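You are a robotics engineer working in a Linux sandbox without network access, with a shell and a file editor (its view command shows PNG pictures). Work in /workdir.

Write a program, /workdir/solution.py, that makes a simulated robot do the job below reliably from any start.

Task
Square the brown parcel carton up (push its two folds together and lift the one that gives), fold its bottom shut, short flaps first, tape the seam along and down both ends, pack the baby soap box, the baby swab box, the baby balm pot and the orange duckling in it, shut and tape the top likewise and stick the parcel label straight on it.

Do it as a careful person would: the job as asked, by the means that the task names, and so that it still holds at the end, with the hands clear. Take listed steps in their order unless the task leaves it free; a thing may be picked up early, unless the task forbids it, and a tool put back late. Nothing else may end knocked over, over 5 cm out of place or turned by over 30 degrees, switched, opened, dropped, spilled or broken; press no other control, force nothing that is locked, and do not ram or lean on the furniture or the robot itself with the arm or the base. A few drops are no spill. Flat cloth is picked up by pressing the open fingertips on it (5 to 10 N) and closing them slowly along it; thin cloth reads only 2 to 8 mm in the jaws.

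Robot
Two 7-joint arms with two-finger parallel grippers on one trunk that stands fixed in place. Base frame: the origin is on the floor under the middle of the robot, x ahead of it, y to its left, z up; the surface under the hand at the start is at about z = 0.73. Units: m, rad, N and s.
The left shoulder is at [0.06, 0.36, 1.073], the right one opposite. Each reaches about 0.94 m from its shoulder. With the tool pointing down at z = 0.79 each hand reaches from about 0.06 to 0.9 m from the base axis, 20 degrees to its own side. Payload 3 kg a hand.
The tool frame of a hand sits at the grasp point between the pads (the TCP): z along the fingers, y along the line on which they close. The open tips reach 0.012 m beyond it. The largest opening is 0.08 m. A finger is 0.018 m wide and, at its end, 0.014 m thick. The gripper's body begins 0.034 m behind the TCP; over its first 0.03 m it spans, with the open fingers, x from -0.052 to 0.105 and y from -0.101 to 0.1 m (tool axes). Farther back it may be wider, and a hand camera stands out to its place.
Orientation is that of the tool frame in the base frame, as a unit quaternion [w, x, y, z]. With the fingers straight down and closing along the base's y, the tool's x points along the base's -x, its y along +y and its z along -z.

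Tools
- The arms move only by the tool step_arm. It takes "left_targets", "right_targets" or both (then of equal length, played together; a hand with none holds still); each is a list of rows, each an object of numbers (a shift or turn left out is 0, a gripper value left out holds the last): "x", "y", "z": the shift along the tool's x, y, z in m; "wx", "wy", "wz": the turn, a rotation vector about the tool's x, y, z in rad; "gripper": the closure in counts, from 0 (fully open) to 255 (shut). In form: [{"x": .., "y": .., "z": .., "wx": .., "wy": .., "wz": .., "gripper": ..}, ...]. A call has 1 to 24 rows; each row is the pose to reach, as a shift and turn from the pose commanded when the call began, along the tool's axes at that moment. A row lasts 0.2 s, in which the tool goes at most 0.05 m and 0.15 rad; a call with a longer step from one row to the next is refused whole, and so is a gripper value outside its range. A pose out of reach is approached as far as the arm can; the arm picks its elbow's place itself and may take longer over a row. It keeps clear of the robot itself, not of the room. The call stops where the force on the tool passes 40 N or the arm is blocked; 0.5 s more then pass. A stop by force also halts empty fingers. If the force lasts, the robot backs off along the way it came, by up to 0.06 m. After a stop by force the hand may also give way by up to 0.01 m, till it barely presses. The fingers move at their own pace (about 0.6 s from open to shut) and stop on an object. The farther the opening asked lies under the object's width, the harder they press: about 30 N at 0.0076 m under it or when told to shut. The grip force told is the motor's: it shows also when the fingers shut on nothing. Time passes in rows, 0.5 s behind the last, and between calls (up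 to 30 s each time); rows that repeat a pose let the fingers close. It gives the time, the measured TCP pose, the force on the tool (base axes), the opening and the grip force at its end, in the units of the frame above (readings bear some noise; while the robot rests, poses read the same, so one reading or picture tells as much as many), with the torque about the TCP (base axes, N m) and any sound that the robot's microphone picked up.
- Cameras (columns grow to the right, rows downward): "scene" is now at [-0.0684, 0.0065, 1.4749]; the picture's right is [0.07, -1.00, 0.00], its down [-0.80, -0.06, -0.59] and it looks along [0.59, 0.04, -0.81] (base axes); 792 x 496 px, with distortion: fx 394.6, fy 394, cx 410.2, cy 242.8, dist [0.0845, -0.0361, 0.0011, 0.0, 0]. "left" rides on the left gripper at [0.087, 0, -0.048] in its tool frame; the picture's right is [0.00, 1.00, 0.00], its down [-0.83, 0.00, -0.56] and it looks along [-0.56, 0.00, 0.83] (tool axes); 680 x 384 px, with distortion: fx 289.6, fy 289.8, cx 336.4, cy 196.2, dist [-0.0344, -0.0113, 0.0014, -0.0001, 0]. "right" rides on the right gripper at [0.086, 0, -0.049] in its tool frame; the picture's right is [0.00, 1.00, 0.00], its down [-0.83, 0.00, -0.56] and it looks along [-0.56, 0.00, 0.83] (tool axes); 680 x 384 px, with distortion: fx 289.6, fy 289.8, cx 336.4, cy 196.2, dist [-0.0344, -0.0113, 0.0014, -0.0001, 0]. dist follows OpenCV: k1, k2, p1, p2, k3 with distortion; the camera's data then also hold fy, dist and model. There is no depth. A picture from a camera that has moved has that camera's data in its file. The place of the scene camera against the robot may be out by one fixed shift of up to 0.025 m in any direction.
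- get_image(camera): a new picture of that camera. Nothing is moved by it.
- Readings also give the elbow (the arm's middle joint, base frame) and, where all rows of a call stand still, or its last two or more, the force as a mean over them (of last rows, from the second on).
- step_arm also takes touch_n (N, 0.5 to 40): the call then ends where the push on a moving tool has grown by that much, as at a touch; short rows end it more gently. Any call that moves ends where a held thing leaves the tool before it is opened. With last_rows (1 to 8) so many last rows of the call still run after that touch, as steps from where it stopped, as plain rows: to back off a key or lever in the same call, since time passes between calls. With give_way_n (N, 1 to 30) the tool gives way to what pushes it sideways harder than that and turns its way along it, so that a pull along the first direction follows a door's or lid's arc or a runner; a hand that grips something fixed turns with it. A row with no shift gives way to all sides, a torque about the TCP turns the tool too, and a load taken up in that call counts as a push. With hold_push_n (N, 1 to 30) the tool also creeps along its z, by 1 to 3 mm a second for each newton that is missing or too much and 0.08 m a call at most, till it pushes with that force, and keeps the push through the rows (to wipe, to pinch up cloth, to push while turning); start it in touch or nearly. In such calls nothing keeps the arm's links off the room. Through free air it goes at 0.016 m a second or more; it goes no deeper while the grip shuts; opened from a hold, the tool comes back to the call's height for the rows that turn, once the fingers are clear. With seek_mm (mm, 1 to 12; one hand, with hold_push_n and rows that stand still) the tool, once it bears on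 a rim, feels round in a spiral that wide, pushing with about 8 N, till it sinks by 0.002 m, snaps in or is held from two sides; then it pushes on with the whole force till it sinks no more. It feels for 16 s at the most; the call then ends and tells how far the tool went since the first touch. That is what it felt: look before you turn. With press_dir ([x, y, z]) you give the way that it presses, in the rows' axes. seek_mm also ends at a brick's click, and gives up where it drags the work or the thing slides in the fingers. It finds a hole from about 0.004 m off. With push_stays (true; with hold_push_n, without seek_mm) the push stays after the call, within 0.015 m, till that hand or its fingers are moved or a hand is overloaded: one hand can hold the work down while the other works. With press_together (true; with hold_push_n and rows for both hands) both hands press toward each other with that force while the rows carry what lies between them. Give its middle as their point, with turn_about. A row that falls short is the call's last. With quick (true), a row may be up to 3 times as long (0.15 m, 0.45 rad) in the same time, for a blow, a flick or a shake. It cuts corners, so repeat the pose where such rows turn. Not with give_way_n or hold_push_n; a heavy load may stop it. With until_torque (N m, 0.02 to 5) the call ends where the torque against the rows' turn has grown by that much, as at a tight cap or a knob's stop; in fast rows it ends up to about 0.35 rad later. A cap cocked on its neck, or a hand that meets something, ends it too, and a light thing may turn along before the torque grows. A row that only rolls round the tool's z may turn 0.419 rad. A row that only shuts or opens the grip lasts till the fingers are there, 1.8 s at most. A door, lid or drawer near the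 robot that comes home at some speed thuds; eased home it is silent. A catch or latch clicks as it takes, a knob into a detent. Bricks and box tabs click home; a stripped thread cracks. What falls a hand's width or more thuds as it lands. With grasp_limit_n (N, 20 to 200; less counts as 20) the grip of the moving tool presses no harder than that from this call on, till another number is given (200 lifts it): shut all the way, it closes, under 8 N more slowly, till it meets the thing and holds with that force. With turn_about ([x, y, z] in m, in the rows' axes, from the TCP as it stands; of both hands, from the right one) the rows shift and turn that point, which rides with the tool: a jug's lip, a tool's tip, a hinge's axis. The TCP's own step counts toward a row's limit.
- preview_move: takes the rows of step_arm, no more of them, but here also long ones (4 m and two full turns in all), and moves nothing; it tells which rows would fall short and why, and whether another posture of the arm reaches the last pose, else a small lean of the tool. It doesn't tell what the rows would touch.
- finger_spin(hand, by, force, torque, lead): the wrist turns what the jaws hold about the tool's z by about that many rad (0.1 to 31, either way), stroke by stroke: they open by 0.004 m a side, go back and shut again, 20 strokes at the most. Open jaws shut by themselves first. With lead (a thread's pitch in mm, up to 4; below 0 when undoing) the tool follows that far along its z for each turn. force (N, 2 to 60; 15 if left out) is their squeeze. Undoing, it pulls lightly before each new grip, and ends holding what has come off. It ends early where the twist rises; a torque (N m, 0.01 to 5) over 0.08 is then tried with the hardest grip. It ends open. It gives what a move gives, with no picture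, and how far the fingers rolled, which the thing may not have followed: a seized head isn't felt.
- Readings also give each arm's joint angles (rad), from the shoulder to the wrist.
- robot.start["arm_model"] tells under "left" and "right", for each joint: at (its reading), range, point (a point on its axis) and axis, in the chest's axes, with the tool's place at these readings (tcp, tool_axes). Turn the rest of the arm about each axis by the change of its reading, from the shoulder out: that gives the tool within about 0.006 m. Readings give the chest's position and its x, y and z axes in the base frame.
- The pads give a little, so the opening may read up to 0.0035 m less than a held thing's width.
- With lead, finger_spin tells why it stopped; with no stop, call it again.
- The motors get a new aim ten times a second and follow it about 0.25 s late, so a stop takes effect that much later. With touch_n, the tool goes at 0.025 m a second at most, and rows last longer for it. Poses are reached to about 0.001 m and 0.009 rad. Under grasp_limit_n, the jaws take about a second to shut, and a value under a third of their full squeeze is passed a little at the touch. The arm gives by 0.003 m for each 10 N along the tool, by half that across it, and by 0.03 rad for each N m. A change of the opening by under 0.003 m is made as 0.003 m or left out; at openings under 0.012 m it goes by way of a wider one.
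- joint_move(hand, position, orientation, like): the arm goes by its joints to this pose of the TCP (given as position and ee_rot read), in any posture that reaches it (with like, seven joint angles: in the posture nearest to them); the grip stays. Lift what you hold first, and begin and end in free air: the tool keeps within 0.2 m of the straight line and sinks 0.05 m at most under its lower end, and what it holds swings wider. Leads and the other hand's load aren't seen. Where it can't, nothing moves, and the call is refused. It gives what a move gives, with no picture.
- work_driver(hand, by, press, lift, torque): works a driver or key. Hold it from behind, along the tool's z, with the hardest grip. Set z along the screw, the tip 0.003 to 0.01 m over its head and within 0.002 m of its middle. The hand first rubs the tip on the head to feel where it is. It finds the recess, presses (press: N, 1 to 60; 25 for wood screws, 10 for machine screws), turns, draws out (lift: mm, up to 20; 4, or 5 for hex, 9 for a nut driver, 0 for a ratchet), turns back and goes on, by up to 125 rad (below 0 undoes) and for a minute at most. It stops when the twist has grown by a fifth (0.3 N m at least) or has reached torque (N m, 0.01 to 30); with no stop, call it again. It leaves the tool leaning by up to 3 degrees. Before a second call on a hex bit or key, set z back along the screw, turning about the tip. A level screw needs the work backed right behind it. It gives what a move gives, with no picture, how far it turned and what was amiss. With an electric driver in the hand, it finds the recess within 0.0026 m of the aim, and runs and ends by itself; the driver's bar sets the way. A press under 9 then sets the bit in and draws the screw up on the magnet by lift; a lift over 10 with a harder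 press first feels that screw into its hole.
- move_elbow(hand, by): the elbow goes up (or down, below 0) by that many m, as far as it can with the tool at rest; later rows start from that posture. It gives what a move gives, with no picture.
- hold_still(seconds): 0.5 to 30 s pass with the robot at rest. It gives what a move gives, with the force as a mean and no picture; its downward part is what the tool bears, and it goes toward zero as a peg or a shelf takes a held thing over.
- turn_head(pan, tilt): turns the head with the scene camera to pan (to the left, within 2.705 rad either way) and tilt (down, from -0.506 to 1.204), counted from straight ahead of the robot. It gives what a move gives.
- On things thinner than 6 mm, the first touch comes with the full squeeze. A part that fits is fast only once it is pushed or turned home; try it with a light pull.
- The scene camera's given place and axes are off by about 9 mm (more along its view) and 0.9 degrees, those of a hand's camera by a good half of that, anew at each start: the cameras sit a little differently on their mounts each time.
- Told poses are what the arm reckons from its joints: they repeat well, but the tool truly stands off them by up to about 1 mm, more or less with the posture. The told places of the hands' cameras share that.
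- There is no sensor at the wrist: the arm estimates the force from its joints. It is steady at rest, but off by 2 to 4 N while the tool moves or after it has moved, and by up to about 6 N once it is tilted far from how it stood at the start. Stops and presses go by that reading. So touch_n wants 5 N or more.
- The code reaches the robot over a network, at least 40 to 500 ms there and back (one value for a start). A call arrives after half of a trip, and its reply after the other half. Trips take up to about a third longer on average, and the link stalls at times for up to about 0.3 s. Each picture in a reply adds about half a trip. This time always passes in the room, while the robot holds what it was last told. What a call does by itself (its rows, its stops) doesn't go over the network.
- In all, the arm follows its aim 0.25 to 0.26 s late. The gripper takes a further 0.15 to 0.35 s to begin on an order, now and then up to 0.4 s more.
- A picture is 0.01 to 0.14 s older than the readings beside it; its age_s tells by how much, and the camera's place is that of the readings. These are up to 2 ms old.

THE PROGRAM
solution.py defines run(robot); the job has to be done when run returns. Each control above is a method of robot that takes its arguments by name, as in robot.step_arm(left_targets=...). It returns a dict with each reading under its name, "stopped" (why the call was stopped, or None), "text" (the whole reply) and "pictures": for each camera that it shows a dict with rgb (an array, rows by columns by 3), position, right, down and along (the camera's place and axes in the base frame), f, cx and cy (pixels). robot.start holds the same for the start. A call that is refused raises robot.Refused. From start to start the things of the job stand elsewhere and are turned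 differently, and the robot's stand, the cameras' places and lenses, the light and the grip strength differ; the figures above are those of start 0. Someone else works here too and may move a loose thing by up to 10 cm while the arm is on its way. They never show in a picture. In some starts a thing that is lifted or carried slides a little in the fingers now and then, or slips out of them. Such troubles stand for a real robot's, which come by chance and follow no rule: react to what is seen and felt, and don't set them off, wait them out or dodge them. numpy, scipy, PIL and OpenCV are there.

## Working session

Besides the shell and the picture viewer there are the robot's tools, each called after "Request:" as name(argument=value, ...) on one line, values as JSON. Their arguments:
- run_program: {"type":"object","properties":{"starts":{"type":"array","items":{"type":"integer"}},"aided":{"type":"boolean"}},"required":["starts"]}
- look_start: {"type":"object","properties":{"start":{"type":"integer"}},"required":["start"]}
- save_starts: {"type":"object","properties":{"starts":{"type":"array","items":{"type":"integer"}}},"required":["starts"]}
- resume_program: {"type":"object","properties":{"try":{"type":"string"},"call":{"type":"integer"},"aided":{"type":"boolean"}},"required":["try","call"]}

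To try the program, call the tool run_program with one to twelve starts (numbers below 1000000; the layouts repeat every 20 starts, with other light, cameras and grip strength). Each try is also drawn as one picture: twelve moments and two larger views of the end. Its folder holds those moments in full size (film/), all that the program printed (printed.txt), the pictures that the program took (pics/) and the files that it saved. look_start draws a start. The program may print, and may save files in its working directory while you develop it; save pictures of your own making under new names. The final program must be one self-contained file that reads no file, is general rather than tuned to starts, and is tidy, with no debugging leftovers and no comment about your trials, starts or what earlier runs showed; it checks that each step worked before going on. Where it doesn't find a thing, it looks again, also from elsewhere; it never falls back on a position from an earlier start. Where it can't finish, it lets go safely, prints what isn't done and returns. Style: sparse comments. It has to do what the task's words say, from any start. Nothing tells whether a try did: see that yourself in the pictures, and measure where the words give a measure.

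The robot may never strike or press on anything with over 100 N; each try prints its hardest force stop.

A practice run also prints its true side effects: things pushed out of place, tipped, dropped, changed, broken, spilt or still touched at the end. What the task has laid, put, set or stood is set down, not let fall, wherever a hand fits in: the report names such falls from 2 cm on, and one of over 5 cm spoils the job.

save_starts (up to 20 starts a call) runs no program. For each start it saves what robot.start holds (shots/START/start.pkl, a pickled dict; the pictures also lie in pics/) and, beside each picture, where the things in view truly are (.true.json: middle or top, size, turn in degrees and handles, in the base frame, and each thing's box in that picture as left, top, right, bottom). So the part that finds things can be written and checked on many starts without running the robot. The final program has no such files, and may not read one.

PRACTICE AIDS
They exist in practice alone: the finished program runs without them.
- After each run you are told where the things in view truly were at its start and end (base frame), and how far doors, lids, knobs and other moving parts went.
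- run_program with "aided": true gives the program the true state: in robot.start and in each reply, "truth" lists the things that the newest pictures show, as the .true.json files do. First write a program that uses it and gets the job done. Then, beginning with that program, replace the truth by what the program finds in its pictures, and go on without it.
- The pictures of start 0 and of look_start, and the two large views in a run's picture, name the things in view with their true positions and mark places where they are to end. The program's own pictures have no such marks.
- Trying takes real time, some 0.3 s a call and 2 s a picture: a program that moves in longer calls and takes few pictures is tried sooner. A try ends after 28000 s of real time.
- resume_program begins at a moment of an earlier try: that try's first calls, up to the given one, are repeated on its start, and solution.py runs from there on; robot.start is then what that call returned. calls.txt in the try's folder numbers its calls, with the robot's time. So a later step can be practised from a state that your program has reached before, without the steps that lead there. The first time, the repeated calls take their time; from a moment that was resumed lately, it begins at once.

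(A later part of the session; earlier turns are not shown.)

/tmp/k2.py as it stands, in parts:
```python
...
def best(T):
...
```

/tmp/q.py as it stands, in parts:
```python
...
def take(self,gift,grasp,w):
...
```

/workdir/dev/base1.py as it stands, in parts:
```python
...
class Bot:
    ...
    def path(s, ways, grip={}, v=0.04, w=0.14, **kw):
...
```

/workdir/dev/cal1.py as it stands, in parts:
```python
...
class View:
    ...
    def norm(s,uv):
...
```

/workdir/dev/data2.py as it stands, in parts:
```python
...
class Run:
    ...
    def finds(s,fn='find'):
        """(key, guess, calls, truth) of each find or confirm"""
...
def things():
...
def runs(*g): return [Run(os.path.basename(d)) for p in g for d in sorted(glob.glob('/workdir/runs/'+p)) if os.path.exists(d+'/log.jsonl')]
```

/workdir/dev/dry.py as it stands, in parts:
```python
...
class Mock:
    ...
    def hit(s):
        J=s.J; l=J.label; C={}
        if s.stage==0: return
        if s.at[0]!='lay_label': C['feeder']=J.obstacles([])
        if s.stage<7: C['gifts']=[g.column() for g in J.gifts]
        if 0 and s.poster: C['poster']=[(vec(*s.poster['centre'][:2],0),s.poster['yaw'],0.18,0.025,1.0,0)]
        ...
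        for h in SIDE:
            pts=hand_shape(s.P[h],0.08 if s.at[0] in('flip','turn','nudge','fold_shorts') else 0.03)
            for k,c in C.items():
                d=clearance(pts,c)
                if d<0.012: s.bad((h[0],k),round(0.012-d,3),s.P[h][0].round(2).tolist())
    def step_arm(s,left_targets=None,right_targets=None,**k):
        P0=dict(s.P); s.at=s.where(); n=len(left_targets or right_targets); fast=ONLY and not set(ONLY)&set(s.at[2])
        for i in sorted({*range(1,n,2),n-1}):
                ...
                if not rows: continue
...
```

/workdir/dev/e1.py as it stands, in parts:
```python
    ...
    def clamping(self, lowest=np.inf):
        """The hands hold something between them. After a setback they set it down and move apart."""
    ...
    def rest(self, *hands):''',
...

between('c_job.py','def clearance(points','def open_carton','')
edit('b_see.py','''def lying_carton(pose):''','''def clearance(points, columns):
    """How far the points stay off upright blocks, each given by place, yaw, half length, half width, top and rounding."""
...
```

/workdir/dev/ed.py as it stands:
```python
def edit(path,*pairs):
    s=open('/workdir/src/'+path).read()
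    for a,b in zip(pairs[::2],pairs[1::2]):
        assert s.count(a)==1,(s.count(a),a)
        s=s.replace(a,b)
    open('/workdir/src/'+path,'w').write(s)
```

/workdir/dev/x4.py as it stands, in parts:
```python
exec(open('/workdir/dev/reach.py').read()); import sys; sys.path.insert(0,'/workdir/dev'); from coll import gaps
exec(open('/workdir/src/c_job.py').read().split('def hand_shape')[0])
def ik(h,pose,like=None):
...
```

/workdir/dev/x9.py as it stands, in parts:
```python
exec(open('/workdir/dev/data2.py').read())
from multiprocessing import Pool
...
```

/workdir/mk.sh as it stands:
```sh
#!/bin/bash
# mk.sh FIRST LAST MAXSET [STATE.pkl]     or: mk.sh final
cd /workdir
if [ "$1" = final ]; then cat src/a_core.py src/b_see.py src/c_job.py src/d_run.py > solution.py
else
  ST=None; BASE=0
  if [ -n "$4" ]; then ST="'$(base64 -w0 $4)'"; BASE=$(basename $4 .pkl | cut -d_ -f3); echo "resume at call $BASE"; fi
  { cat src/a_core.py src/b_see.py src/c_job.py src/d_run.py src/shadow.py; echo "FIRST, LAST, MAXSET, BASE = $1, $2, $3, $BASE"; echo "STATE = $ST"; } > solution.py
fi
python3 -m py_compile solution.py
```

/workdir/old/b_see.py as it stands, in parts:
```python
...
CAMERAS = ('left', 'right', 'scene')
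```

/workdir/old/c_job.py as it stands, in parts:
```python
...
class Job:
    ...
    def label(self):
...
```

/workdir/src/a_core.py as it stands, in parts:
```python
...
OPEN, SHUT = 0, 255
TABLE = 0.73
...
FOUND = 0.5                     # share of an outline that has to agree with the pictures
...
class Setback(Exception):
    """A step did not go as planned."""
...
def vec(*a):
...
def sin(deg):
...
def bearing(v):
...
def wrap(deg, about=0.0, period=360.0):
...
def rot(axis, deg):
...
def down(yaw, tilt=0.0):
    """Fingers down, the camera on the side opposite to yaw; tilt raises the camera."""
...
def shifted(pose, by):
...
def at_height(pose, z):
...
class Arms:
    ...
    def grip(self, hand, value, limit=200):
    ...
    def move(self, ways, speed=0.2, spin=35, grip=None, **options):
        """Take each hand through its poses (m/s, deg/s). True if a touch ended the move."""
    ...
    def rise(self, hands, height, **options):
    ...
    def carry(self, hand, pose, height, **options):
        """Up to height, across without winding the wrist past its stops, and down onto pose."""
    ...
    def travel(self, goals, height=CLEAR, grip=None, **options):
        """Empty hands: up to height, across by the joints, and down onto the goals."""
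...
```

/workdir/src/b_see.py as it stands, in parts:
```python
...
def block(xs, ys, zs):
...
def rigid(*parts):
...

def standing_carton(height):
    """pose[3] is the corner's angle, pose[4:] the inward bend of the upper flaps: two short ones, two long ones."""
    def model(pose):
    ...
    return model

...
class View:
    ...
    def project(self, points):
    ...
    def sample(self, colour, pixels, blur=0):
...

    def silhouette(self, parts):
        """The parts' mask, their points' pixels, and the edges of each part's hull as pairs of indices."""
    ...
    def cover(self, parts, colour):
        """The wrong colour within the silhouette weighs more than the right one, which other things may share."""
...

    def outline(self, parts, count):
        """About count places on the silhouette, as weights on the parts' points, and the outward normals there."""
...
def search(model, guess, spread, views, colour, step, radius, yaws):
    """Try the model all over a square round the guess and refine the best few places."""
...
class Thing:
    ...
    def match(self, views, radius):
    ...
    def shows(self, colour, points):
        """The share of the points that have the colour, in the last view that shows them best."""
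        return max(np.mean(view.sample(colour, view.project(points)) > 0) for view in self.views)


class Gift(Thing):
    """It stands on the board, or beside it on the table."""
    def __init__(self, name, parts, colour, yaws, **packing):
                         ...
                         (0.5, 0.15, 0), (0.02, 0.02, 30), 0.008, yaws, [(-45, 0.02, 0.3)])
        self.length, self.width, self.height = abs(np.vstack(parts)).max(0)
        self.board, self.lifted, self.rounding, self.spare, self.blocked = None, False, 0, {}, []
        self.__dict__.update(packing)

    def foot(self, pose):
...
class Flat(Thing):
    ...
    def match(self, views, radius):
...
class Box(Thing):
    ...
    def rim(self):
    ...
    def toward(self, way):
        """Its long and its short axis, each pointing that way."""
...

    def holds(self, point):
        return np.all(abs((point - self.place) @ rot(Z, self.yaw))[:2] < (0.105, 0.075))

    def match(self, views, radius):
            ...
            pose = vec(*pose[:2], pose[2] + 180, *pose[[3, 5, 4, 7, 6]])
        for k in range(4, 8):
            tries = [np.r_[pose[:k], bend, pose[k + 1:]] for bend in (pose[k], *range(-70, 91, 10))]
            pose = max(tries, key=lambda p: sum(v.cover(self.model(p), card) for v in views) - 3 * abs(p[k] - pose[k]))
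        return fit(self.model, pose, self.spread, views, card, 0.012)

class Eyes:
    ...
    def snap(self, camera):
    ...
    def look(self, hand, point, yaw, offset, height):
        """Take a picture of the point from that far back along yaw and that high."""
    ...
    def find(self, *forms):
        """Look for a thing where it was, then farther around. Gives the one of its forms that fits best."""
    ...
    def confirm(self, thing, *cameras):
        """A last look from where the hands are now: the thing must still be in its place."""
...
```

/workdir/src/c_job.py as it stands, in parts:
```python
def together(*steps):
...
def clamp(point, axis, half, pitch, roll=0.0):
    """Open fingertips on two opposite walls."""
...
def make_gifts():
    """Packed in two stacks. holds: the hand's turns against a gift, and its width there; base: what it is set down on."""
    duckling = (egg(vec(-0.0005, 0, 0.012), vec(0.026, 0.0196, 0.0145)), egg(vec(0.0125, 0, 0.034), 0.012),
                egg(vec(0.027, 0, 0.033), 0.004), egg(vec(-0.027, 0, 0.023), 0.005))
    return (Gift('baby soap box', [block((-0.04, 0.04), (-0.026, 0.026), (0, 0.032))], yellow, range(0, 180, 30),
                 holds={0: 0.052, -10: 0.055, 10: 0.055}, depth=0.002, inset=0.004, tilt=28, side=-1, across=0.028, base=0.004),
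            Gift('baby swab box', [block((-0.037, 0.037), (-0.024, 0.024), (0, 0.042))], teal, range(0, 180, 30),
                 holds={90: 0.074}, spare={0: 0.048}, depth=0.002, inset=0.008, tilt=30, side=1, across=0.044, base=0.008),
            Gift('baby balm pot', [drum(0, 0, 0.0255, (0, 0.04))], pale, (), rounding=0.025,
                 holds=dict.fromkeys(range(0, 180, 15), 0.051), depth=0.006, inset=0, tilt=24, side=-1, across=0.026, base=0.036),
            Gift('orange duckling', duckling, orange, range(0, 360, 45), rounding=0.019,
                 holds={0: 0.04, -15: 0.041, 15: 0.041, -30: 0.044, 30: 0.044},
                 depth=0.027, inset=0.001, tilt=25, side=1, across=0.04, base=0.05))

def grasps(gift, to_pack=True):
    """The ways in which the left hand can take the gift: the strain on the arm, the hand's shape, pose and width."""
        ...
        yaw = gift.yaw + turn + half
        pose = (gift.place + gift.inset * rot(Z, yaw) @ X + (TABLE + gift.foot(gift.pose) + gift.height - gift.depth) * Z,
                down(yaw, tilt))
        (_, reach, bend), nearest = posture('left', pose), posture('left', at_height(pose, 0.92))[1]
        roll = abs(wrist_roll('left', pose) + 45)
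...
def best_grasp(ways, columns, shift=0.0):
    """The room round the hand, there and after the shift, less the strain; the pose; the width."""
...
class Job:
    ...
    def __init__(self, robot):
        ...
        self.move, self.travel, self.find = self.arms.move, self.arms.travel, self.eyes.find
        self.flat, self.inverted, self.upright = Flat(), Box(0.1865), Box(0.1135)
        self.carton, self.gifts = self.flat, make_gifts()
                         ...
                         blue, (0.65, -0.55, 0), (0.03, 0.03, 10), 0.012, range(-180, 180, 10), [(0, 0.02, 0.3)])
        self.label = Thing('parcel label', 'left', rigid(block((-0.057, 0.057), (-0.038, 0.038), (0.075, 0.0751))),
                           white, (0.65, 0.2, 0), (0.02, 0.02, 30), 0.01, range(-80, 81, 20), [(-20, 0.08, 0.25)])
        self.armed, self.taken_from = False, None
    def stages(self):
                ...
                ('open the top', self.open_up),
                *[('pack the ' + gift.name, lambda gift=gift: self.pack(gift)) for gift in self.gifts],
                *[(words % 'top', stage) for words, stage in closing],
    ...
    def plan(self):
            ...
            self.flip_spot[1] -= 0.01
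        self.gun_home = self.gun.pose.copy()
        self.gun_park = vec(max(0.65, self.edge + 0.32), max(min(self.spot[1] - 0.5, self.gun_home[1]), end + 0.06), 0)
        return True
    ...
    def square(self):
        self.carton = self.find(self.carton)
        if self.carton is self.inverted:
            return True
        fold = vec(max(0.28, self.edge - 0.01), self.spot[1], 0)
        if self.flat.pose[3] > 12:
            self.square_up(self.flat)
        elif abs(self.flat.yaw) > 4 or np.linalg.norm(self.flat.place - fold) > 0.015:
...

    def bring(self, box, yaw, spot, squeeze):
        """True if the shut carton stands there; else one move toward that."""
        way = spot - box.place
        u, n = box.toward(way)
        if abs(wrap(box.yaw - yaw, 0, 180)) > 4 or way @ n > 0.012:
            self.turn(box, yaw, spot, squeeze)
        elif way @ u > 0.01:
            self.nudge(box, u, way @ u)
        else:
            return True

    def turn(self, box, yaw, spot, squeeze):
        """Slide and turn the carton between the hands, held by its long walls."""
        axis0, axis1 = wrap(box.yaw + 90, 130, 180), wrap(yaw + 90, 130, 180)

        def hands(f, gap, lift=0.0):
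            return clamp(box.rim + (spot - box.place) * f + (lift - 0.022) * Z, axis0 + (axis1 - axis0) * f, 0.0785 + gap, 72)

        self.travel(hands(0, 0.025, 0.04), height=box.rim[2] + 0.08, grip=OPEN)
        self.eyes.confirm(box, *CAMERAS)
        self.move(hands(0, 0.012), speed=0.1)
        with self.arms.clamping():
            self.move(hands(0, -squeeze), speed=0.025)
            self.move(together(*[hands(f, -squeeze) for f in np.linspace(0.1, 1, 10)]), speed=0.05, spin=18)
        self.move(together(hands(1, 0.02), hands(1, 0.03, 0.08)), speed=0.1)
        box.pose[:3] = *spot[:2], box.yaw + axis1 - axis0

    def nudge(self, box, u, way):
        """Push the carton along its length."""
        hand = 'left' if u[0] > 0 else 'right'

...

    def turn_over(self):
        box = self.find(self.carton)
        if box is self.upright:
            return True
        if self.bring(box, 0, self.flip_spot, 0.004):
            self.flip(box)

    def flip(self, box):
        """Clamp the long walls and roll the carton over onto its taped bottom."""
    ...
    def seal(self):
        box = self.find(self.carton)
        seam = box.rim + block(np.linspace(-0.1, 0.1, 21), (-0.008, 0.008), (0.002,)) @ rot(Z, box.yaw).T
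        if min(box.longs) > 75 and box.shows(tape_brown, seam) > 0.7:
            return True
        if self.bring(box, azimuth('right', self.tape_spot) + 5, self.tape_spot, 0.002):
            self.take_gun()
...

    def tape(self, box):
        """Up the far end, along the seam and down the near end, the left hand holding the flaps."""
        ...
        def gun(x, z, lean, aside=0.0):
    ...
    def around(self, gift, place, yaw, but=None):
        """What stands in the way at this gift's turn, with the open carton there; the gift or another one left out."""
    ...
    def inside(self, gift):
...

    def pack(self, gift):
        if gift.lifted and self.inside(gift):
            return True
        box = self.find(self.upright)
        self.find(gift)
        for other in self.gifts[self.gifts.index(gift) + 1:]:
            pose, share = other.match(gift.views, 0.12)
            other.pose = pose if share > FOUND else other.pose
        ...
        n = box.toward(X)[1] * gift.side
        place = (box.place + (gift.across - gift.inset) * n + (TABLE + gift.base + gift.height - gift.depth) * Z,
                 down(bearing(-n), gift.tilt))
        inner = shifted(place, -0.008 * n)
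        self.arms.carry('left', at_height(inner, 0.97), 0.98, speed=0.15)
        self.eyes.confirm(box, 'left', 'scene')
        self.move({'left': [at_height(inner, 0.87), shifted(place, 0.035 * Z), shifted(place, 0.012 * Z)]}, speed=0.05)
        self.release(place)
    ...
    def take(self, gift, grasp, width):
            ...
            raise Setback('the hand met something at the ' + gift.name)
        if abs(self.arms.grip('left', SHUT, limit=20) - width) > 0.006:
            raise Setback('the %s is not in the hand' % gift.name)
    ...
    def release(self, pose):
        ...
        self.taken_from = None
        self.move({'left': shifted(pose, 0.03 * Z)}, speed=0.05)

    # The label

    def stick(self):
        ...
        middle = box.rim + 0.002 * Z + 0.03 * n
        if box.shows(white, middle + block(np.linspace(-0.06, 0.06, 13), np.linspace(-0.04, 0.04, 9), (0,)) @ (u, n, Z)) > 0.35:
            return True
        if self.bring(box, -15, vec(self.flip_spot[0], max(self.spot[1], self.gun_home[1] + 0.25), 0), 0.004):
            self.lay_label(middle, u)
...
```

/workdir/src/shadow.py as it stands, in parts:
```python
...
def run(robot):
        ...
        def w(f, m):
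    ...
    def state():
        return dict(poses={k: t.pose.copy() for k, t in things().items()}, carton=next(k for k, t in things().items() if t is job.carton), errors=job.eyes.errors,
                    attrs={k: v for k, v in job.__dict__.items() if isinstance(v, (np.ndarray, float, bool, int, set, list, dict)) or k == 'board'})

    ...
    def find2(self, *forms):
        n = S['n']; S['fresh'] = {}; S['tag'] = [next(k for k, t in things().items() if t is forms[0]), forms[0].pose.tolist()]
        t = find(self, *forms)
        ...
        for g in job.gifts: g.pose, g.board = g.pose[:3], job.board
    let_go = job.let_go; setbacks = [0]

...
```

```bash
cd /workdir; cp -r src src_087; python3 - <<'E'
import sys; sys.path.insert(0,'dev')
from ed import edit
edit('b_see.py',
'''    def outline(self, parts, count):''','''    def edge(self, ends):
        """How many pixels of the line between two points show a step in brightness."""
        a, b = self.project(ends)
        length = np.linalg.norm(b - a) + 1e-9
        pixels = np.linspace(a, b, 44)[2:-2, None] + np.arange(-3, 4)[:, None] * (b - a)[::-1] * (1, -1) / length
        light = np.log(8 + ndimage.map_coordinates(self.value, [pixels[..., 1], pixels[..., 0]], order=1, mode='nearest'))
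        return length * np.minimum(abs(light[:, 2:] - light[:, :-2]).max(1) / 0.15, 1).mean()

    def outline(self, parts, count):''',
'''        for k in range(4, 8):
            tries = [np.r_[pose[:k], bend, pose[k + 1:]] for bend in (pose[k], *range(-70, 91, 10))]
            pose = max(tries, key=lambda p: sum(v.cover(self.model(p), card) for v in views) - 3 * abs(p[k] - pose[k]))
''','''
        def support(k, bend):
            parts = self.model(np.r_[pose[:k], bend, pose[k + 1:]])
            return sum(v.cover(parts, card) + 3.5 * v.edge(parts[k - 3][[2, 7]]) for v in views) - 6 * abs(bend - pose[k])

        for k in range(4, 8):
            pose[k] = max((pose[k], *range(-70, 91, 4)), key=lambda bend: support(k, bend))
''',
'''        self.length, self.width, self.height = abs(np.vstack(parts)).max(0)
        self.board, self.lifted, self.rounding, self.spare, self.blocked = None, False, 0, {}, []
        self.__dict__.update(packing)
''','''        self.parts, self.packing = parts, packing
        self.length, self.width, self.height = abs(np.vstack(parts)).max(0)
        self.board, self.lifted, self.rounding, self.roll, self.spare, self.blocked = None, False, 0, 90, {}, []
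        self.__dict__.update(packing)

    def toppled(self):
        """The same gift, fallen over sideways or back onto its feet."""
        parts = [part @ rot(X, self.roll).T for part in self.parts]
        low, high = np.vstack(parts).min(0), np.vstack(parts).max(0)
        holds = {0: high[1] - low[1]} if 0 in self.holds else self.holds
        return Gift(self.name, [part - (0, (low[1] + high[1]) / 2, low[2]) for part in parts], self.colour, range(0, 360, 30),
                    **dict(self.packing, holds=holds, spare={}, rounding=0, roll=-self.roll, board=self.board, lifted=True,
                           pose=self.pose.copy()))
''')
edit('c_job.py',
'''    """Packed in two stacks. holds: the hand's turns against a gift, and its width there; base: what it is set down on."""''',
'''    """Packed in two stacks. holds: the hand's turns against a gift, and its width there; level: the TCP's height on it."""''',
"depth=0.002, inset=0.004, tilt=28, side=-1, across=0.028, base=0.004)","level=0.03, inset=0.004, tilt=28, side=-1, across=0.028)",
"depth=0.002, inset=0.008, tilt=30, side=1, across=0.044, base=0.008)","level=0.04, inset=0.008, tilt=30, side=1, across=0.044)",
"depth=0.006, inset=0, tilt=24, side=-1, across=0.026, base=0.036)","level=0.034, inset=0, tilt=24, side=-1, across=0.026)",
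"range(0, 360, 45), rounding=0.019,","range(0, 360, 45), rounding=0.019, roll=119,",
"depth=0.027, inset=0.001, tilt=25, side=1, across=0.04, base=0.05))","level=0.019, inset=0.001, tilt=25, side=1, across=0.04)]",
"    return (Gift('baby soap box'","    return [Gift('baby soap box'",
"""        pose = (gift.place + gift.inset * rot(Z, yaw) @ X + (TABLE + gift.foot(gift.pose) + gift.height - gift.depth) * Z,
                down(yaw, tilt))
""","""        pose = gift.place + gift.inset * rot(Z, yaw) @ X + (TABLE + gift.foot(gift.pose) + gift.level) * Z, down(yaw, tilt)
""",
"*[('pack the ' + gift.name, lambda gift=gift: self.pack(gift)) for gift in self.gifts],","*[('pack the ' + gift.name, lambda k=k: self.pack(k)) for k, gift in enumerate(self.gifts)],",
'''    def pack(self, gift):
        if gift.lifted and self.inside(gift):
            return True
        box = self.find(self.upright)
        self.find(gift)
        for other in self.gifts[self.gifts.index(gift) + 1:]:
''','''    def pack(self, k):
        gift = self.gifts[k]
        if gift.lifted and self.inside(gift):
            return True
        box = self.find(self.upright)
        gift = self.gifts[k] = self.find(gift, gift.toppled()) if gift.lifted else self.find(gift)
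        for other in self.gifts[k + 1:]:
''',
'''        place = (box.place + (gift.across - gift.inset) * n + (TABLE + gift.base + gift.height - gift.depth) * Z,
                 down(bearing(-n), gift.tilt))
''','''        base = TABLE + (0.004, 0.008)[k % 2] + (self.gifts[k - 2].height if k > 1 else 0)
        place = box.place + (gift.across - gift.inset) * n + (base + gift.level) * Z, down(bearing(-n), gift.tilt)
''',
"[at_height(inner, 0.87), shifted(place, 0.035 * Z), shifted(place, 0.012 * Z)]}, speed=0.05)","[at_height(inner, 0.87), shifted(place, 0.035 * Z)]}, speed=0.05)",
"self.move({'left': shifted(pose, 0.03 * Z)}, speed=0.05)\n\n    # The label","self.move({'left': shifted(pose, 0.04 * Z)}, speed=0.05)\n\n    # The label",
"if abs(self.arms.grip('left', SHUT, limit=20) - width) > 0.006:","if self.arms.grip('left', SHUT, limit=20) < width - 0.014:",
)
s=open('src/c_job.py').read()
a=s.index("    def bring(self"); b=s.index("    def turn_over(self)")
s=s[:a]+'''    def bring(self, box, yaw, spot, squeeze):
        """True if the shut carton stands there; else slide it there between the hands, held by its long walls."""
        way = spot - box.place
        along, across = (way @ axis for axis in box.toward(way))
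        if abs(wrap(box.yaw - yaw, 0, 180)) < 4 and max(along, across) < 0.012:
            return True

        def hands(x, y, axis, gap=-squeeze, lift=0.0):
            return clamp(vec(x, y, box.rim[2] - 0.022 + lift), axis, 0.0785 + gap, 72)

        # The fingers slip along the walls, so it is pushed across itself only: once before the turn and once after.
        first, last = wrap(box.yaw + 90, 130, 180), wrap(yaw + 90, 130, 180)
        slant = first if abs(first - last) > 25 or along < 0.008 else last + 40
        before, after = rot(Z, slant) @ X, rot(Z, last) @ X
        aside = np.cross(way, after)[2] / sin(last - slant) if abs(slant - last) > 25 else 0
        middle = box.place + np.clip(aside, -0.07, 0.07) * before
        end = middle + (spot - middle) @ after * after
        stops = np.array([(*p[:2], axis) for p, axis in ((box.place, first), (box.place, slant), (middle, slant),
                                                         (middle, last), (end, last))])
        self.travel(hands(*stops[0], 0.025, 0.04), height=box.rim[2] + 0.08, grip=OPEN)
        self.eyes.confirm(box, *CAMERAS)
        self.move(hands(*stops[0], 0.012), speed=0.1)
        with self.arms.clamping():
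            self.move(hands(*stops[0]), speed=0.025)
            self.move(together(*[hands(*stop) for a, b in zip(stops, stops[1:])
                                 for stop in np.linspace(a, b, 2 + int(abs(b[2] - a[2]) / 7))[1:]]), speed=0.05, spin=18)
        self.move(together(hands(*stops[-1], 0.02), hands(*stops[-1], 0.03, 0.08)), speed=0.1)
        box.pose[:3] = *end[:2], box.yaw + last - first

'''+s[b:]
open('src/c_job.py','w').write(s)
E
sed -i "s/'flip','turn','nudge','fold_shorts'/'flip','bring','fold_shorts'/" dev/dry.py
python3 dev/x8.py '079*' '087*'; (python3 dev/dry.py 'range(0,10)' bring > /tmp/d1.txt &  python3 dev/dry.py 'range(10,20)' bring > /tmp/d2.txt; wait); cat /tmp/d1.txt /tmp/d2.txt | grep -v make_room | cut -c1-170 | sed 's/ spot.*pack/ pack/'
```

```text
317 rms [1.2 1.1 0.5 1.6 2.4 4.7 3.8 3.8] share min 0.61
079_start49 210 [ 1. -1.  1. -1. -5. -5. 24.  6.] [82. 82. 69. 58.] 0.70
079_start53 540 [ 1. -0. -0. -1. -5. -4. 16. 11.] [83. 84. 68. 56.] 0.76
079_start58 256 [  0.   0.  -1.   3.   0. -53.  -6.  -5.] [90. 37. 84. 85.] 0.71
079_start58 269 [  2.  -0.  -1.   2.   0. -50. -10.  -2.] [90. 40. 80. 88.] 0.76
087_start71 541 [ 0. -1.  0. -2.  1. -2.  7. 32.] [88. 86. 58. 76.] 0.78
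LAYOUT 0 edge 0.236 pack [ 0.45 -0.16]
LAYOUT 1 edge 0.236 pack [ 0.45 -0.24]
LAYOUT 2 edge 0.386 pack [ 0.496 -0.16 ]
LAYOUT 3 edge 0.236 pack [ 0.45 -0.16]
LAYOUT 4 edge 0.336 pack [ 0.466 -0.16 ]
LAYOUT 5 edge 0.236 pack [ 0.45 -0.18]
LAYOUT 6 edge 0.336 pack [ 0.466 -0.16 ]
LAYOUT 7 edge 0.286 pack [ 0.45 -0.16]
LAYOUT 8 edge 0.286 pack [ 0.45 -0.24]
LAYOUT 9 edge 0.236 pack [ 0.45 -0.16]
LAYOUT 10 edge 0.386 pack [ 0.476 -0.2  ]
LAYOUT 11 edge 0.236 pack [ 0.45 -0.2 ]
LAYOUT 12 edge 0.286 pack [ 0.45 -0.16]
LAYOUT 13 edge 0.236 pack [ 0.45 -0.16]
LAYOUT 14 edge 0.336 pack [ 0.466 -0.16 ]
LAYOUT 15 edge 0.336 pack [ 0.426 -0.2  ]
LAYOUT 16 edge 0.286 pack [ 0.45 -0.16]
LAYOUT 17 edge 0.336 pack [ 0.466 -0.16 ]
LAYOUT 18 edge 0.236 pack [ 0.45 -0.16]
LAYOUT 19 edge 0.286 pack [ 0.45 -0.16]
```

```bash
cd /workdir; python3 - <<'E'
import sys; sys.path.insert(0,'dev')
from ed import edit
edit('b_see.py',
'''    def silhouette(self, parts):''','''    def share(self, colour, points):
        return np.mean(self.sample(colour, self.project(points)) > 0)

    def silhouette(self, parts):''',
'''        """The share of the points that have the colour, in the last view that shows them best."""
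        return max(np.mean(view.sample(colour, view.project(points)) > 0) for view in self.views)
''','''        """The share of the points that have the colour, in the one of its last views that shows them best."""
        return max(view.share(colour, points) for view in self.views)
''',
'''    def holds(self, point):
        return np.all(abs((point - self.place) @ rot(Z, self.yaw))[:2] < (0.105, 0.075))
''','''    def patch(self, xs, ys, zs):
        """Points along its axes, from the middle of its rim."""
        return self.rim + block(xs, ys, zs) @ rot(Z, self.yaw).T

    def seam(self, above=0.0):
        return self.patch(np.linspace(-0.1, 0.1, 21), (-0.008, 0.008), (0.002 + above,))
''')
edit('c_job.py',
'''        self.carton = self.find(self.carton)
        if self.carton is self.inverted:
            return True
''','''        self.carton = self.find(self.carton, self.inverted if self.carton is self.flat else self.flat)
        if self.carton is self.inverted:
            if abs(self.inverted.pose[3] - 90) > 12:
                raise Setback('its corners are not square')
            return True
''',
'''        self.gun_home = self.gun.pose.copy()
''','''        self.inverted.pose[:3] = *self.spot[:2], 90
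        self.gun_home = self.gun.pose.copy()
''',
'''        if box is self.upright:
            return True
        if self.bring(box, 0,''','''        if box is self.upright:
            if box.shows(tape_brown, box.seam(self.inverted.height - box.height)) < 0.7:
                return True
            self.carton = self.inverted
            raise Setback('the taped side is still up')
        if self.bring(box, 0,''',
'''        seam = box.rim + block(np.linspace(-0.1, 0.1, 21), (-0.008, 0.008), (0.002,)) @ rot(Z, box.yaw).T
        if min(box.longs) > 75 and box.shows(tape_brown, seam) > 0.7:
            return True
''','''        if min(box.longs) > 62 and box.shows(tape_brown, box.seam()) > 0.7 and self.ends_taped(box):
            return True
''',
'''    def tape(self, box):''','''    def ends_taped(self, box):
        u = box.toward(X)[0]
        far = self.eyes.look('right', box.rim + 0.109 * u, bearing(-u) - 35, 0.14, 0.22)
        self.arms.rest()
        shares = [view.share(tape_brown, box.patch((0,), (-0.008, 0, 0.008), np.linspace(-0.028, -0.008, 6)) + 0.109 * way)
                  for view, way in ((far, u), (self.eyes.snap('scene'), -u))]
        print('   ends', shares)
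        return True

    def tape(self, box):''',
'''        if box.shows(white, middle + block(np.linspace(-0.06, 0.06, 13), np.linspace(-0.04, 0.04, 9), (0,)) @ (u, n, Z)) > 0.35:
            return True
''','''        if box.shows(white, box.patch(np.linspace(-0.09, 0.09, 19), np.linspace(-0.07, 0.07, 15), (0.002,))) > 0.1:
            pose, share = search(lying_label(box.height + 0.002), (*middle[:2], box.yaw), self.label.spread, box.views, white, 0.01, 0.05, ())
            print('   label', pose - (*middle[:2], box.yaw), share)
            if share > FOUND and abs(pose[2] - box.yaw) > 10:
                raise Setback('the label lies askew')
            return True
''',
"""rigid(block((-0.057, 0.057), (-0.038, 0.038), (0.075, 0.0751))),
                           white, (0.65, 0.2, 0), (0.02, 0.02, 30), 0.01, range(-80, 81, 20), [(-20, 0.08, 0.25)])""",
"""lying_label(0.075), white, (0.65, 0.2, 0), (0.02, 0.02, 30), 0.01,
                           range(-80, 81, 20), [(-20, 0.08, 0.25)])""")
edit('b_see.py','''def standing_carton(height):''','''def lying_label(height):
    return rigid(block((-0.057, 0.057), (-0.038, 0.038), (height, height + 0.0001)))


def standing_carton(height):''')
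E
grep -n "\.holds(" src/*.py; cat > /tmp/t.py <<'E'
exec(open('/workdir/dev/data2.py').read())
for r in runs('079*','087*'):
    o=[]
    for key,guess,ns,T in r.finds():
        at=r.by[ns[-1]]['at']
        t=things()[key]; t.pose=vec(*guess)
        if key in('upright','inverted') and len(ns)>1:
            prev=[e for e in r.L if e['n']<ns[0] and e['m']=='step_arm' and 'look' not in e['at']][-1]['at']
            V=[r.view(n) for n in ns[-2:]]
            if 'flip' in prev:
                t.pose,sh=t.match(V,0.12); t.views=V; o.append('flip %.2f'%t.shows(tape_brown,t.seam(0.073)))
            elif 'stick' in prev or ('put_gun' in prev and key=='upright'):
                t.pose,sh=t.match(V,0.12); t.views=V; box=t; w=box.shows(white, box.patch(np.linspace(-0.09, 0.09, 19), np.linspace(-0.07, 0.07, 15), (0.002,)))
                o.append('white %.2f'%w)
                if w>.1:
                    middle=box.rim+0.03*box.toward(Y)[1]
                    pose, share = search(lying_label(box.height + 0.002), (*middle[:2], box.yaw), vec(.02,.02,30), box.views, white, 0.01, 0.05, ())
                    o.append('%s %.2f'%((pose - (*middle[:2], box.yaw)).round(3),share))
            elif 'square_up' in prev:
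                f=things()['flat']; f.pose=vec(*r.state['poses']['flat']); o.append('box %.2f/flat %.2f'%(t.match(V,.12)[1],f.match(V,.12)[1]))
        elif key=='flat' and len(ns)>1:
            V=[r.view(n) for n in ns[-2:]]; b=things()['inverted']; b.pose[:3]=*r.state['attrs']['spot'][:2],90; o.append('F %.2f/%.2f'%(t.match(V,.12)[1],b.match(V,.12)[1]))
    print(r.name,*o)
E
python3 /tmp/t.py
```

```text
079_start41 F 0.88/0.08 F 0.84/0.16 F 0.83/0.22 box 0.81/flat 0.32 flip 0.00
079_start42 F 0.85/0.25 F 0.77/0.18 F 0.84/0.17 box 0.81/flat 0.31 flip 0.07 white 0.06 white 0.00 white 0.00 white 0.34 [ 0.003 -0.002 -0.376] 1.00
079_start45 F 0.84/0.15 F 0.80/0.10 F 0.84/0.15 box 0.77/flat 0.31 flip 0.12
079_start49 F 0.86/0.16 F 0.83/0.14 F 0.85/0.14 F 0.87/0.19 box 0.79/flat 0.34 flip 0.02
079_start53 F 0.80/0.19 F 0.82/0.10 F 0.84/0.13 box 0.79/flat 0.31 flip 0.10 white 0.09 white 0.00 white 0.00 white 0.30 [ 0.003 -0.001 -0.065] 1.00
079_start55 F 0.87/0.21 F 0.78/0.12 F 0.42/0.15 F 0.39/0.10
079_start57 F 0.83/0.19 F 0.76/0.23 F 0.80/0.20 box 0.74/flat 0.38 flip 0.10 white 0.00 white 0.00 white 0.00 white 0.29 [ 0.006 -0.002 -0.337] 1.00
079_start58 F 0.90/0.17 F 0.83/0.16 F 0.90/0.20 box 0.77/flat 0.21 flip 0.07
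087_start61 F 0.88/0.12 F 0.86/0.14 F 0.87/0.14 box 0.71/flat 0.31 flip 0.02
087_start63 F 0.83/0.19 F 0.82/0.12 F 0.87/0.23 box 0.78/flat 0.29 flip 0.00 white 0.04 white 0.00 white 0.00 white 0.33 [ 0.003 -0.001  0.435] 1.00
087_start64 F 0.82/0.22 F 0.74/0.13 F 0.76/0.14 box 0.76/flat 0.35 flip 0.05 white 0.08 white 0.00 white 0.00 white 0.29 [ 0.003 -0.001 -0.246] 1.00
087_start66 F 0.85/0.14 F 0.82/0.13 F 0.81/0.21 box 0.80/flat 0.34 flip 0.05 white 0.03 white 0.00 white 0.00 white 0.33 [ 0.008 -0.001  0.336] 1.00
087_start67 F 0.86/0.17 F 0.84/0.12 F 0.82/0.20 box 0.79/flat 0.32 flip 0.07 white 0.08 white 0.00 white 0.00 white 0.32 [ 0.002 -0.    -0.141] 1.00
087_start68 F 0.84/0.12 F 0.80/0.10 F 0.79/0.18 box 0.77/flat 0.36 flip 0.00
087_start70 F 0.80/0.12 F 0.76/0.14 F 0.76/0.20 box 0.79/flat 0.33 flip 0.07 white 0.06 white 0.00 white 0.00 white 0.31 [ 0.001  0.002 -0.217] 1.00
087_start71 F 0.90/0.20 F 0.83/0.14 F 0.85/0.20 box 0.80/flat 0.28 flip 0.07 white 0.09 white 0.00 white 0.00 white 0.29 [-0.001 -0.001 -0.537] 1.00
```

```bash
cd /workdir; python3 - <<'E'
import sys; sys.path.insert(0,'dev')
from ed import edit
edit('c_job.py',
'''        if box.shows(white, box.patch(np.linspace(-0.09, 0.09, 19), np.linspace(-0.07, 0.07, 15), (0.002,))) > 0.1:
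            pose, share = search(lying_label(box.height + 0.002), (*middle[:2], box.yaw), self.label.spread, box.views, white, 0.01, 0.05, ())
            print('   label', pose - (*middle[:2], box.yaw), share)
            if share > FOUND and abs(pose[2] - box.yaw) > 10:
''','''        pose, share = search(lying_label(box.height + 0.002), (*middle[:2], box.yaw), self.label.spread, box.views, white,
                             0.01, 0.07, ())
        if share > FOUND:
            if abs(pose[2] - box.yaw) > 10:
''')
E
sed -i 's/if w>.1:/if 1:/; s/0.01, 0.05, ())/0.01, 0.07, ())/; s/o.append(.%s %.2f.%((pose - (\*middle\[:2\], box.yaw)).round(3),share))/o.append("%.2f"%share)/; s/elif key==.flat. and/elif 0 and/; s/elif .square_up. in prev/elif 0/' /tmp/t.py; python3 /tmp/t.py | grep white; ls runs/079_start45/state_10*
```

```text
079_start42 flip 0.07 white 0.06 0.23 white 0.00 0.18 white 0.00 0.07 white 0.34 1.00
079_start53 flip 0.10 white 0.09 0.06 white 0.00 0.02 white 0.00 0.04 white 0.30 1.00
079_start57 flip 0.10 white 0.00 0.05 white 0.00 0.12 white 0.00 0.12 white 0.29 1.00
087_start63 flip 0.00 white 0.04 0.08 white 0.00 0.10 white 0.00 0.03 white 0.33 1.00
087_start64 flip 0.05 white 0.08 0.17 white 0.00 0.04 white 0.00 0.07 white 0.29 1.00
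087_start66 flip 0.05 white 0.03 0.03 white 0.00 0.12 white 0.00 0.03 white 0.33 1.00
087_start67 flip 0.07 white 0.08 0.06 white 0.00 0.13 white 0.00 0.11 white 0.32 1.00
087_start70 flip 0.07 white 0.06 0.22 white 0.00 0.18 white 0.00 0.17 white 0.31 1.00
087_start71 flip 0.07 white 0.09 0.04 white 0.00 0.04 white 0.00 0.03 white 0.29 1.00
runs/079_start45/state_10_416.pkl
runs/079_start45/state_10_434.pkl
runs/079_start45/state_10_452.pkl
```

```bash
cd /workdir; python3 - <<'E'
import sys; sys.path.insert(0,'dev')
from ed import edit
edit('shadow.py',"    let_go = job.let_go; setbacks","    exec(base64.b64decode(HOOK).decode(), dict(globals(), job=job))\n    let_go = job.let_go; setbacks",
"S['tag'] = [next(k for k, t in things().items() if t is forms[0]), forms[0].pose.tolist()]","S['tag'] = [next((k for k, t in things().items() if t is forms[0]), '?'), forms[0].pose.tolist()]")
s=open('mk.sh').read().replace('echo "STATE = $ST";','echo "STATE = $ST"; echo "HOOK = \'$(echo "$HOOK" | base64 -w0)\'";'); open('mk.sh','w').write(s)
E
tail -3 runs/079_start45/calls.txt; HOOK='job.gifts[3].lifted=True; job.arms.grip("left",OPEN); job.arms.rest()' ./mk.sh 10 12 3 runs/079_start45/state_10_452.pkl; sed -i 's/^\(FIRST, LAST, MAXSET, BASE = .*\) 452/\1 473/' solution.py; tail -3 solution.py | cut -c1-80
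```

```text
474 1028.1 s get_image
475 1028.5 s get_image
476 1029.0 s get_image
resume at call 452
FIRST, LAST, MAXSET, BASE = 10, 12, 3, 473
STATE = 'gASV0AYAAAAAAAB9lCiMBXBvc2VzlH2UKIwEZmxhdJSMFm51bXB5Ll9jb3JlLm11bHRpYXJ
HOOK = 'am9iLmdpZnRzWzNdLmxpZnRlZD1UcnVlOyBqb2IuYXJtcy5ncmlwKCJsZWZ0IixPUEVOKTsg
```

Request:
resume_program(try="079_start45", call=473, aided=true)

```text
start 45: the program ran to its end; ended at 1041 s after 9 calls; force stops 0; side effects: pc duck was dropped, not set down; orange duckling was let fall 19 cm into its place; picture: runs/088_start45/film.png
truly, at the start (base frame, m): brown parcel carton middle [0.363, -0.131, 0.732], turned 0.0 degrees; baby soap box middle [0.385, 0.268, 0.754], turned -38.0 degrees; brown parcel carton inside top [0.363, -0.18, 0.808], turned 0.0 degrees; baby swab box middle [0.43, 0.137, 0.759], turned -28.0 degrees; baby balm pot middle [0.339, 0.194, 0.758], turned -122.0 degrees; orange duckling middle [0.476, 0.212, 0.761], turned 168.0 degrees; parcel label middle [0.613, 0.176, 0.805], turned -76.0 degrees; label feeder middle [0.638, 0.182, 0.767], turned -76.0 degrees; brown parcel carton back bottom flap middle [0.513, -0.225, 0.741], turned to 0.0 degrees (shut 90.0, open 0.0); blue tape gun middle [0.435, -0.472, 0.759], turned -11.0 degrees; gift board middle [0.409, 0.203, 0.734], turned -122.0 degrees; brown parcel carton back wall middle [0.513, -0.131, 0.741], turned to 178.0 degrees (shut 90.0, open 0.0); parcel leaflet middle [0.872, -0.144, 0.863], turned -83.0 degrees; brown parcel carton front bottom flap middle [0.363, -0.224, 0.732], turned to 0.0 degrees (shut 90.0, open 0.0); brown parcel carton right top flap middle [0.544, -0.041, 0.734], turned to -0.0 degrees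 (shut 90.0, open 0.0); brown parcel carton back top flap middle [0.513, -0.037, 0.741], turned to 0.0 degrees (shut 90.0, open 0.0)
truly, at the end (base frame, m): brown parcel carton middle [0.54, -0.171, 0.787], turned -93.0 degrees; baby soap box middle [0.433, -0.169, 0.75], turned -6.0 degrees; baby swab box middle [0.508, -0.172, 0.758], turned -93.0 degrees; baby balm pot middle [0.438, -0.17, 0.786], turned -125.0 degrees; orange duckling middle [0.494, -0.172, 0.802], turned 17.0 degrees; parcel label middle [0.613, 0.176, 0.805], turned -76.0 degrees; blue tape gun middle [0.509, -0.611, 0.759], turned 0.0 degrees; brown parcel carton right top flap middle [0.458, -0.304, 0.867], turned to -44.0 degrees (shut 90.0, open 0.0)
truly, parts that move: brown parcel carton back bottom flap turns from 90 (shut) to 0 (open) degrees: 0 at the start, 0 to 90.1 on the way, 90.1 at the end; brown parcel carton back wall turns from 90 (shut) to 0 (open) degrees: 178 at the start, 92.6 to 178 on the way, 92.6 at the end; brown parcel carton front bottom flap turns from 90 (shut) to 0 (open) degrees: 0 at the start, 0 to 90.1 on the way, 90.1 at the end; brown parcel carton right top flap turns from 90 (shut) to 0 (open) degrees: -0 at the start, -44 to -0 on the way, -44 at the end; brown parcel carton back top flap turns from 90 (shut) to 0 (open) degrees: 0 at the start, -43.8 to 0 on the way, -43.8 at the end; brown parcel carton front top flap turns from 90 (shut) to 0 (open) degrees: -43.7 at the start, -43.7 to -43.7 on the way, -43.7 at the end; brown parcel carton left top flap turns from 90 (shut) to 0 (open) degrees: -43.6 at the start, -43.6 to -43.6 on the way, -43.6 at the end; brown parcel carton left wall turns from 90 (shut) to 0 (open) degrees: 87.4 at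 the start, 87.4 to 87.4 on the way, 87.4 at the end
  ! 474  ['heard: thud']
While trying to pack the orange duckling: Can't pickle <class '<run_path>.Gift'>: import of module '<run_path>' failed
    at 476 step:1600
While trying to pack the orange duckling: Can't pickle <class '<run_path>.Gift'>: import of module '<run_path>' failed
    at 477 step:1600
While trying to pack the orange duckling: Can't pickle <class '<run_path>.Gift'>: import of module '<run_path>' failed
    at 478 step:1600
While trying to pack the orange duckling: Can't pickle <class '<run_path>.Gift'>: import of module '<run_path>' failed
    at 479 step:1600
```

```bash
cd /workdir; sed -i "s/(np.ndarray, float, bool, int, set, list, dict)) or k == 'board'/(np.ndarray, float, bool, int, set, dict)) or k == 'board'/" src/shadow.py; ls runs/079_start45/state_9*; cat > /tmp/hook.py <<'E'
def topple(k, deg):
    g = job.find(job.gifts[k]); box = job.upright
    ways = [w for w in grasps(g, to_pack=False) if abs(w[2][1][2, 2] + 1) < 1e-6]
    room, grasp, width = best_grasp(ways, job.around(g, box.place, box.yaw))
    job.take(g, grasp, width)
    p = vec(0.40, 0.2 + 0.05 * (k - 2), 0.80) 
    job.arms.carry('left', (p + 0.05 * Z, down(0)), 0.9)
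    job.move({'left': (p + 0.02 * Z, rot(X, -deg) @ down(0))})
    job.arms.grip('left', OPEN); job.taken_from = None
    job.arms.rise(['left'], 1.0); g.lifted = True
topple(KK, 60)
E
HOOK="KK=3
$(cat /tmp/hook.py)" ./mk.sh 10 12 3 runs/079_start45/state_10_416.pkl
```

```text
runs/079_start45/state_9_389.pkl
runs/079_start45/state_9_412.pkl
resume at call 416
```

Request:
resume_program(try="079_start45", call=416, aided=true)

```text
start 45: the program ran to its end; ended at 1374 s after 209 calls; force stops 0; side effects: none; picture: runs/089_start45/film.png
truly, at the start (base frame, m): brown parcel carton middle [0.363, -0.131, 0.732], turned 0.0 degrees; baby soap box middle [0.385, 0.268, 0.754], turned -38.0 degrees; brown parcel carton inside top [0.363, -0.18, 0.808], turned 0.0 degrees; baby swab box middle [0.43, 0.137, 0.759], turned -28.0 degrees; baby balm pot middle [0.339, 0.194, 0.758], turned -122.0 degrees; orange duckling middle [0.476, 0.212, 0.761], turned 168.0 degrees; parcel label middle [0.613, 0.176, 0.805], turned -76.0 degrees; label feeder middle [0.638, 0.182, 0.767], turned -76.0 degrees; brown parcel carton back bottom flap middle [0.513, -0.225, 0.741], turned to 0.0 degrees (shut 90.0, open 0.0); blue tape gun middle [0.435, -0.472, 0.759], turned -11.0 degrees; gift board middle [0.409, 0.203, 0.734], turned -122.0 degrees; brown parcel carton back wall middle [0.513, -0.131, 0.741], turned to 178.0 degrees (shut 90.0, open 0.0); parcel leaflet middle [0.872, -0.144, 0.863], turned -83.0 degrees; brown parcel carton front bottom flap middle [0.363, -0.224, 0.732], turned to 0.0 degrees (shut 90.0, open 0.0); brown parcel carton right top flap middle [0.544, -0.041, 0.734], turned to -0.0 degrees (shut 90.0, open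 0.0); brown parcel carton back top flap middle [0.513, -0.037, 0.741], turned to 0.0 degrees (shut 90.0, open 0.0)
truly, at the end (base frame, m): brown parcel carton middle [0.506, -0.238, 0.787], turned -151.0 degrees; baby balm pot middle [0.453, -0.151, 0.785], turned 177.0 degrees; orange duckling middle [0.485, -0.206, 0.802], turned -62.0 degrees; parcel label middle [0.613, 0.176, 0.805], turned -76.0 degrees; blue tape gun middle [0.508, -0.61, 0.759], turned -1.0 degrees
truly, parts that move: brown parcel carton back bottom flap turns from 90 (shut) to 0 (open) degrees: 0 at the start, 0 to 90.1 on the way, 90 at the end; brown parcel carton back wall turns from 90 (shut) to 0 (open) degrees: 178 at the start, 92.5 to 178 on the way, 92.5 at the end; brown parcel carton front bottom flap turns from 90 (shut) to 0 (open) degrees: 0 at the start, 0 to 90.1 on the way, 90 at the end; brown parcel carton right top flap turns from 90 (shut) to 0 (open) degrees: -0 at the start, -44 to 112.6 on the way, 89.9 at the end; brown parcel carton back top flap turns from 90 (shut) to 0 (open) degrees: 0 at the start, -44.2 to 90.3 on the way, 90.2 at the end; brown parcel carton front top flap turns from 90 (shut) to 0 (open) degrees: -43.7 at the start, -43.7 to 90.3 on the way, 89.2 at the end; brown parcel carton left top flap turns from 90 (shut) to 0 (open) degrees: -43.6 at the start, -43.6 to 111.9 on the way, 89.9 at the end; brown parcel carton left wall turns from 90 (shut) to 0 (open) degrees: 87.4 at the start, 87.4 to 87.5 on the way, 87.5 at the end
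While trying to tape the top: stopped in row 5 (right hand): the held thing left the tool; the commanded pose is now the measured one
    at 557 step:1602 seal:1259 tape:1289 move:179
   ends [np.float64(1.0), np.float64(1.0)]
done 12 call 625 t=1373
```

```bash
cd /workdir; ls; ls runs | tail -15; wc -l src/*.py; cat mk.sh
```

```text
__pycache__
dev
mk.sh
old
pics
runs
shots
solution.py
src
src_079
src_087
st19
start0
082_start11
083_start45
084_start45
085_start49
086_start55
087_start61
087_start63
087_start64
087_start66
087_start67
087_start68
087_start70
087_start71
088_start45
089_start45
  248 src/a_core.py
  113 src/aid.py
  510 src/b_see.py
  701 src/c_job.py
   25 src/d_run.py
  127 src/shadow.py
 1724 total
#!/bin/bash
# mk.sh FIRST LAST MAXSET [STATE.pkl]     or: mk.sh final
cd /workdir
if [ "$1" = final ]; then cat src/a_core.py src/b_see.py src/c_job.py src/d_run.py > solution.py
else
  ST=None; BASE=0
  if [ -n "$4" ]; then ST="'$(base64 -w0 $4)'"; BASE=$(basename $4 .pkl | cut -d_ -f3); echo "resume at call $BASE"; fi
  { cat src/a_core.py src/b_see.py src/c_job.py src/d_run.py src/shadow.py; echo "FIRST, LAST, MAXSET, BASE = $1, $2, $3, $BASE"; echo "STATE = $ST"; echo "HOOK = '$(echo "$HOOK" | base64 -w0)'"; } > solution.py
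fi
python3 -m py_compile solution.py
```

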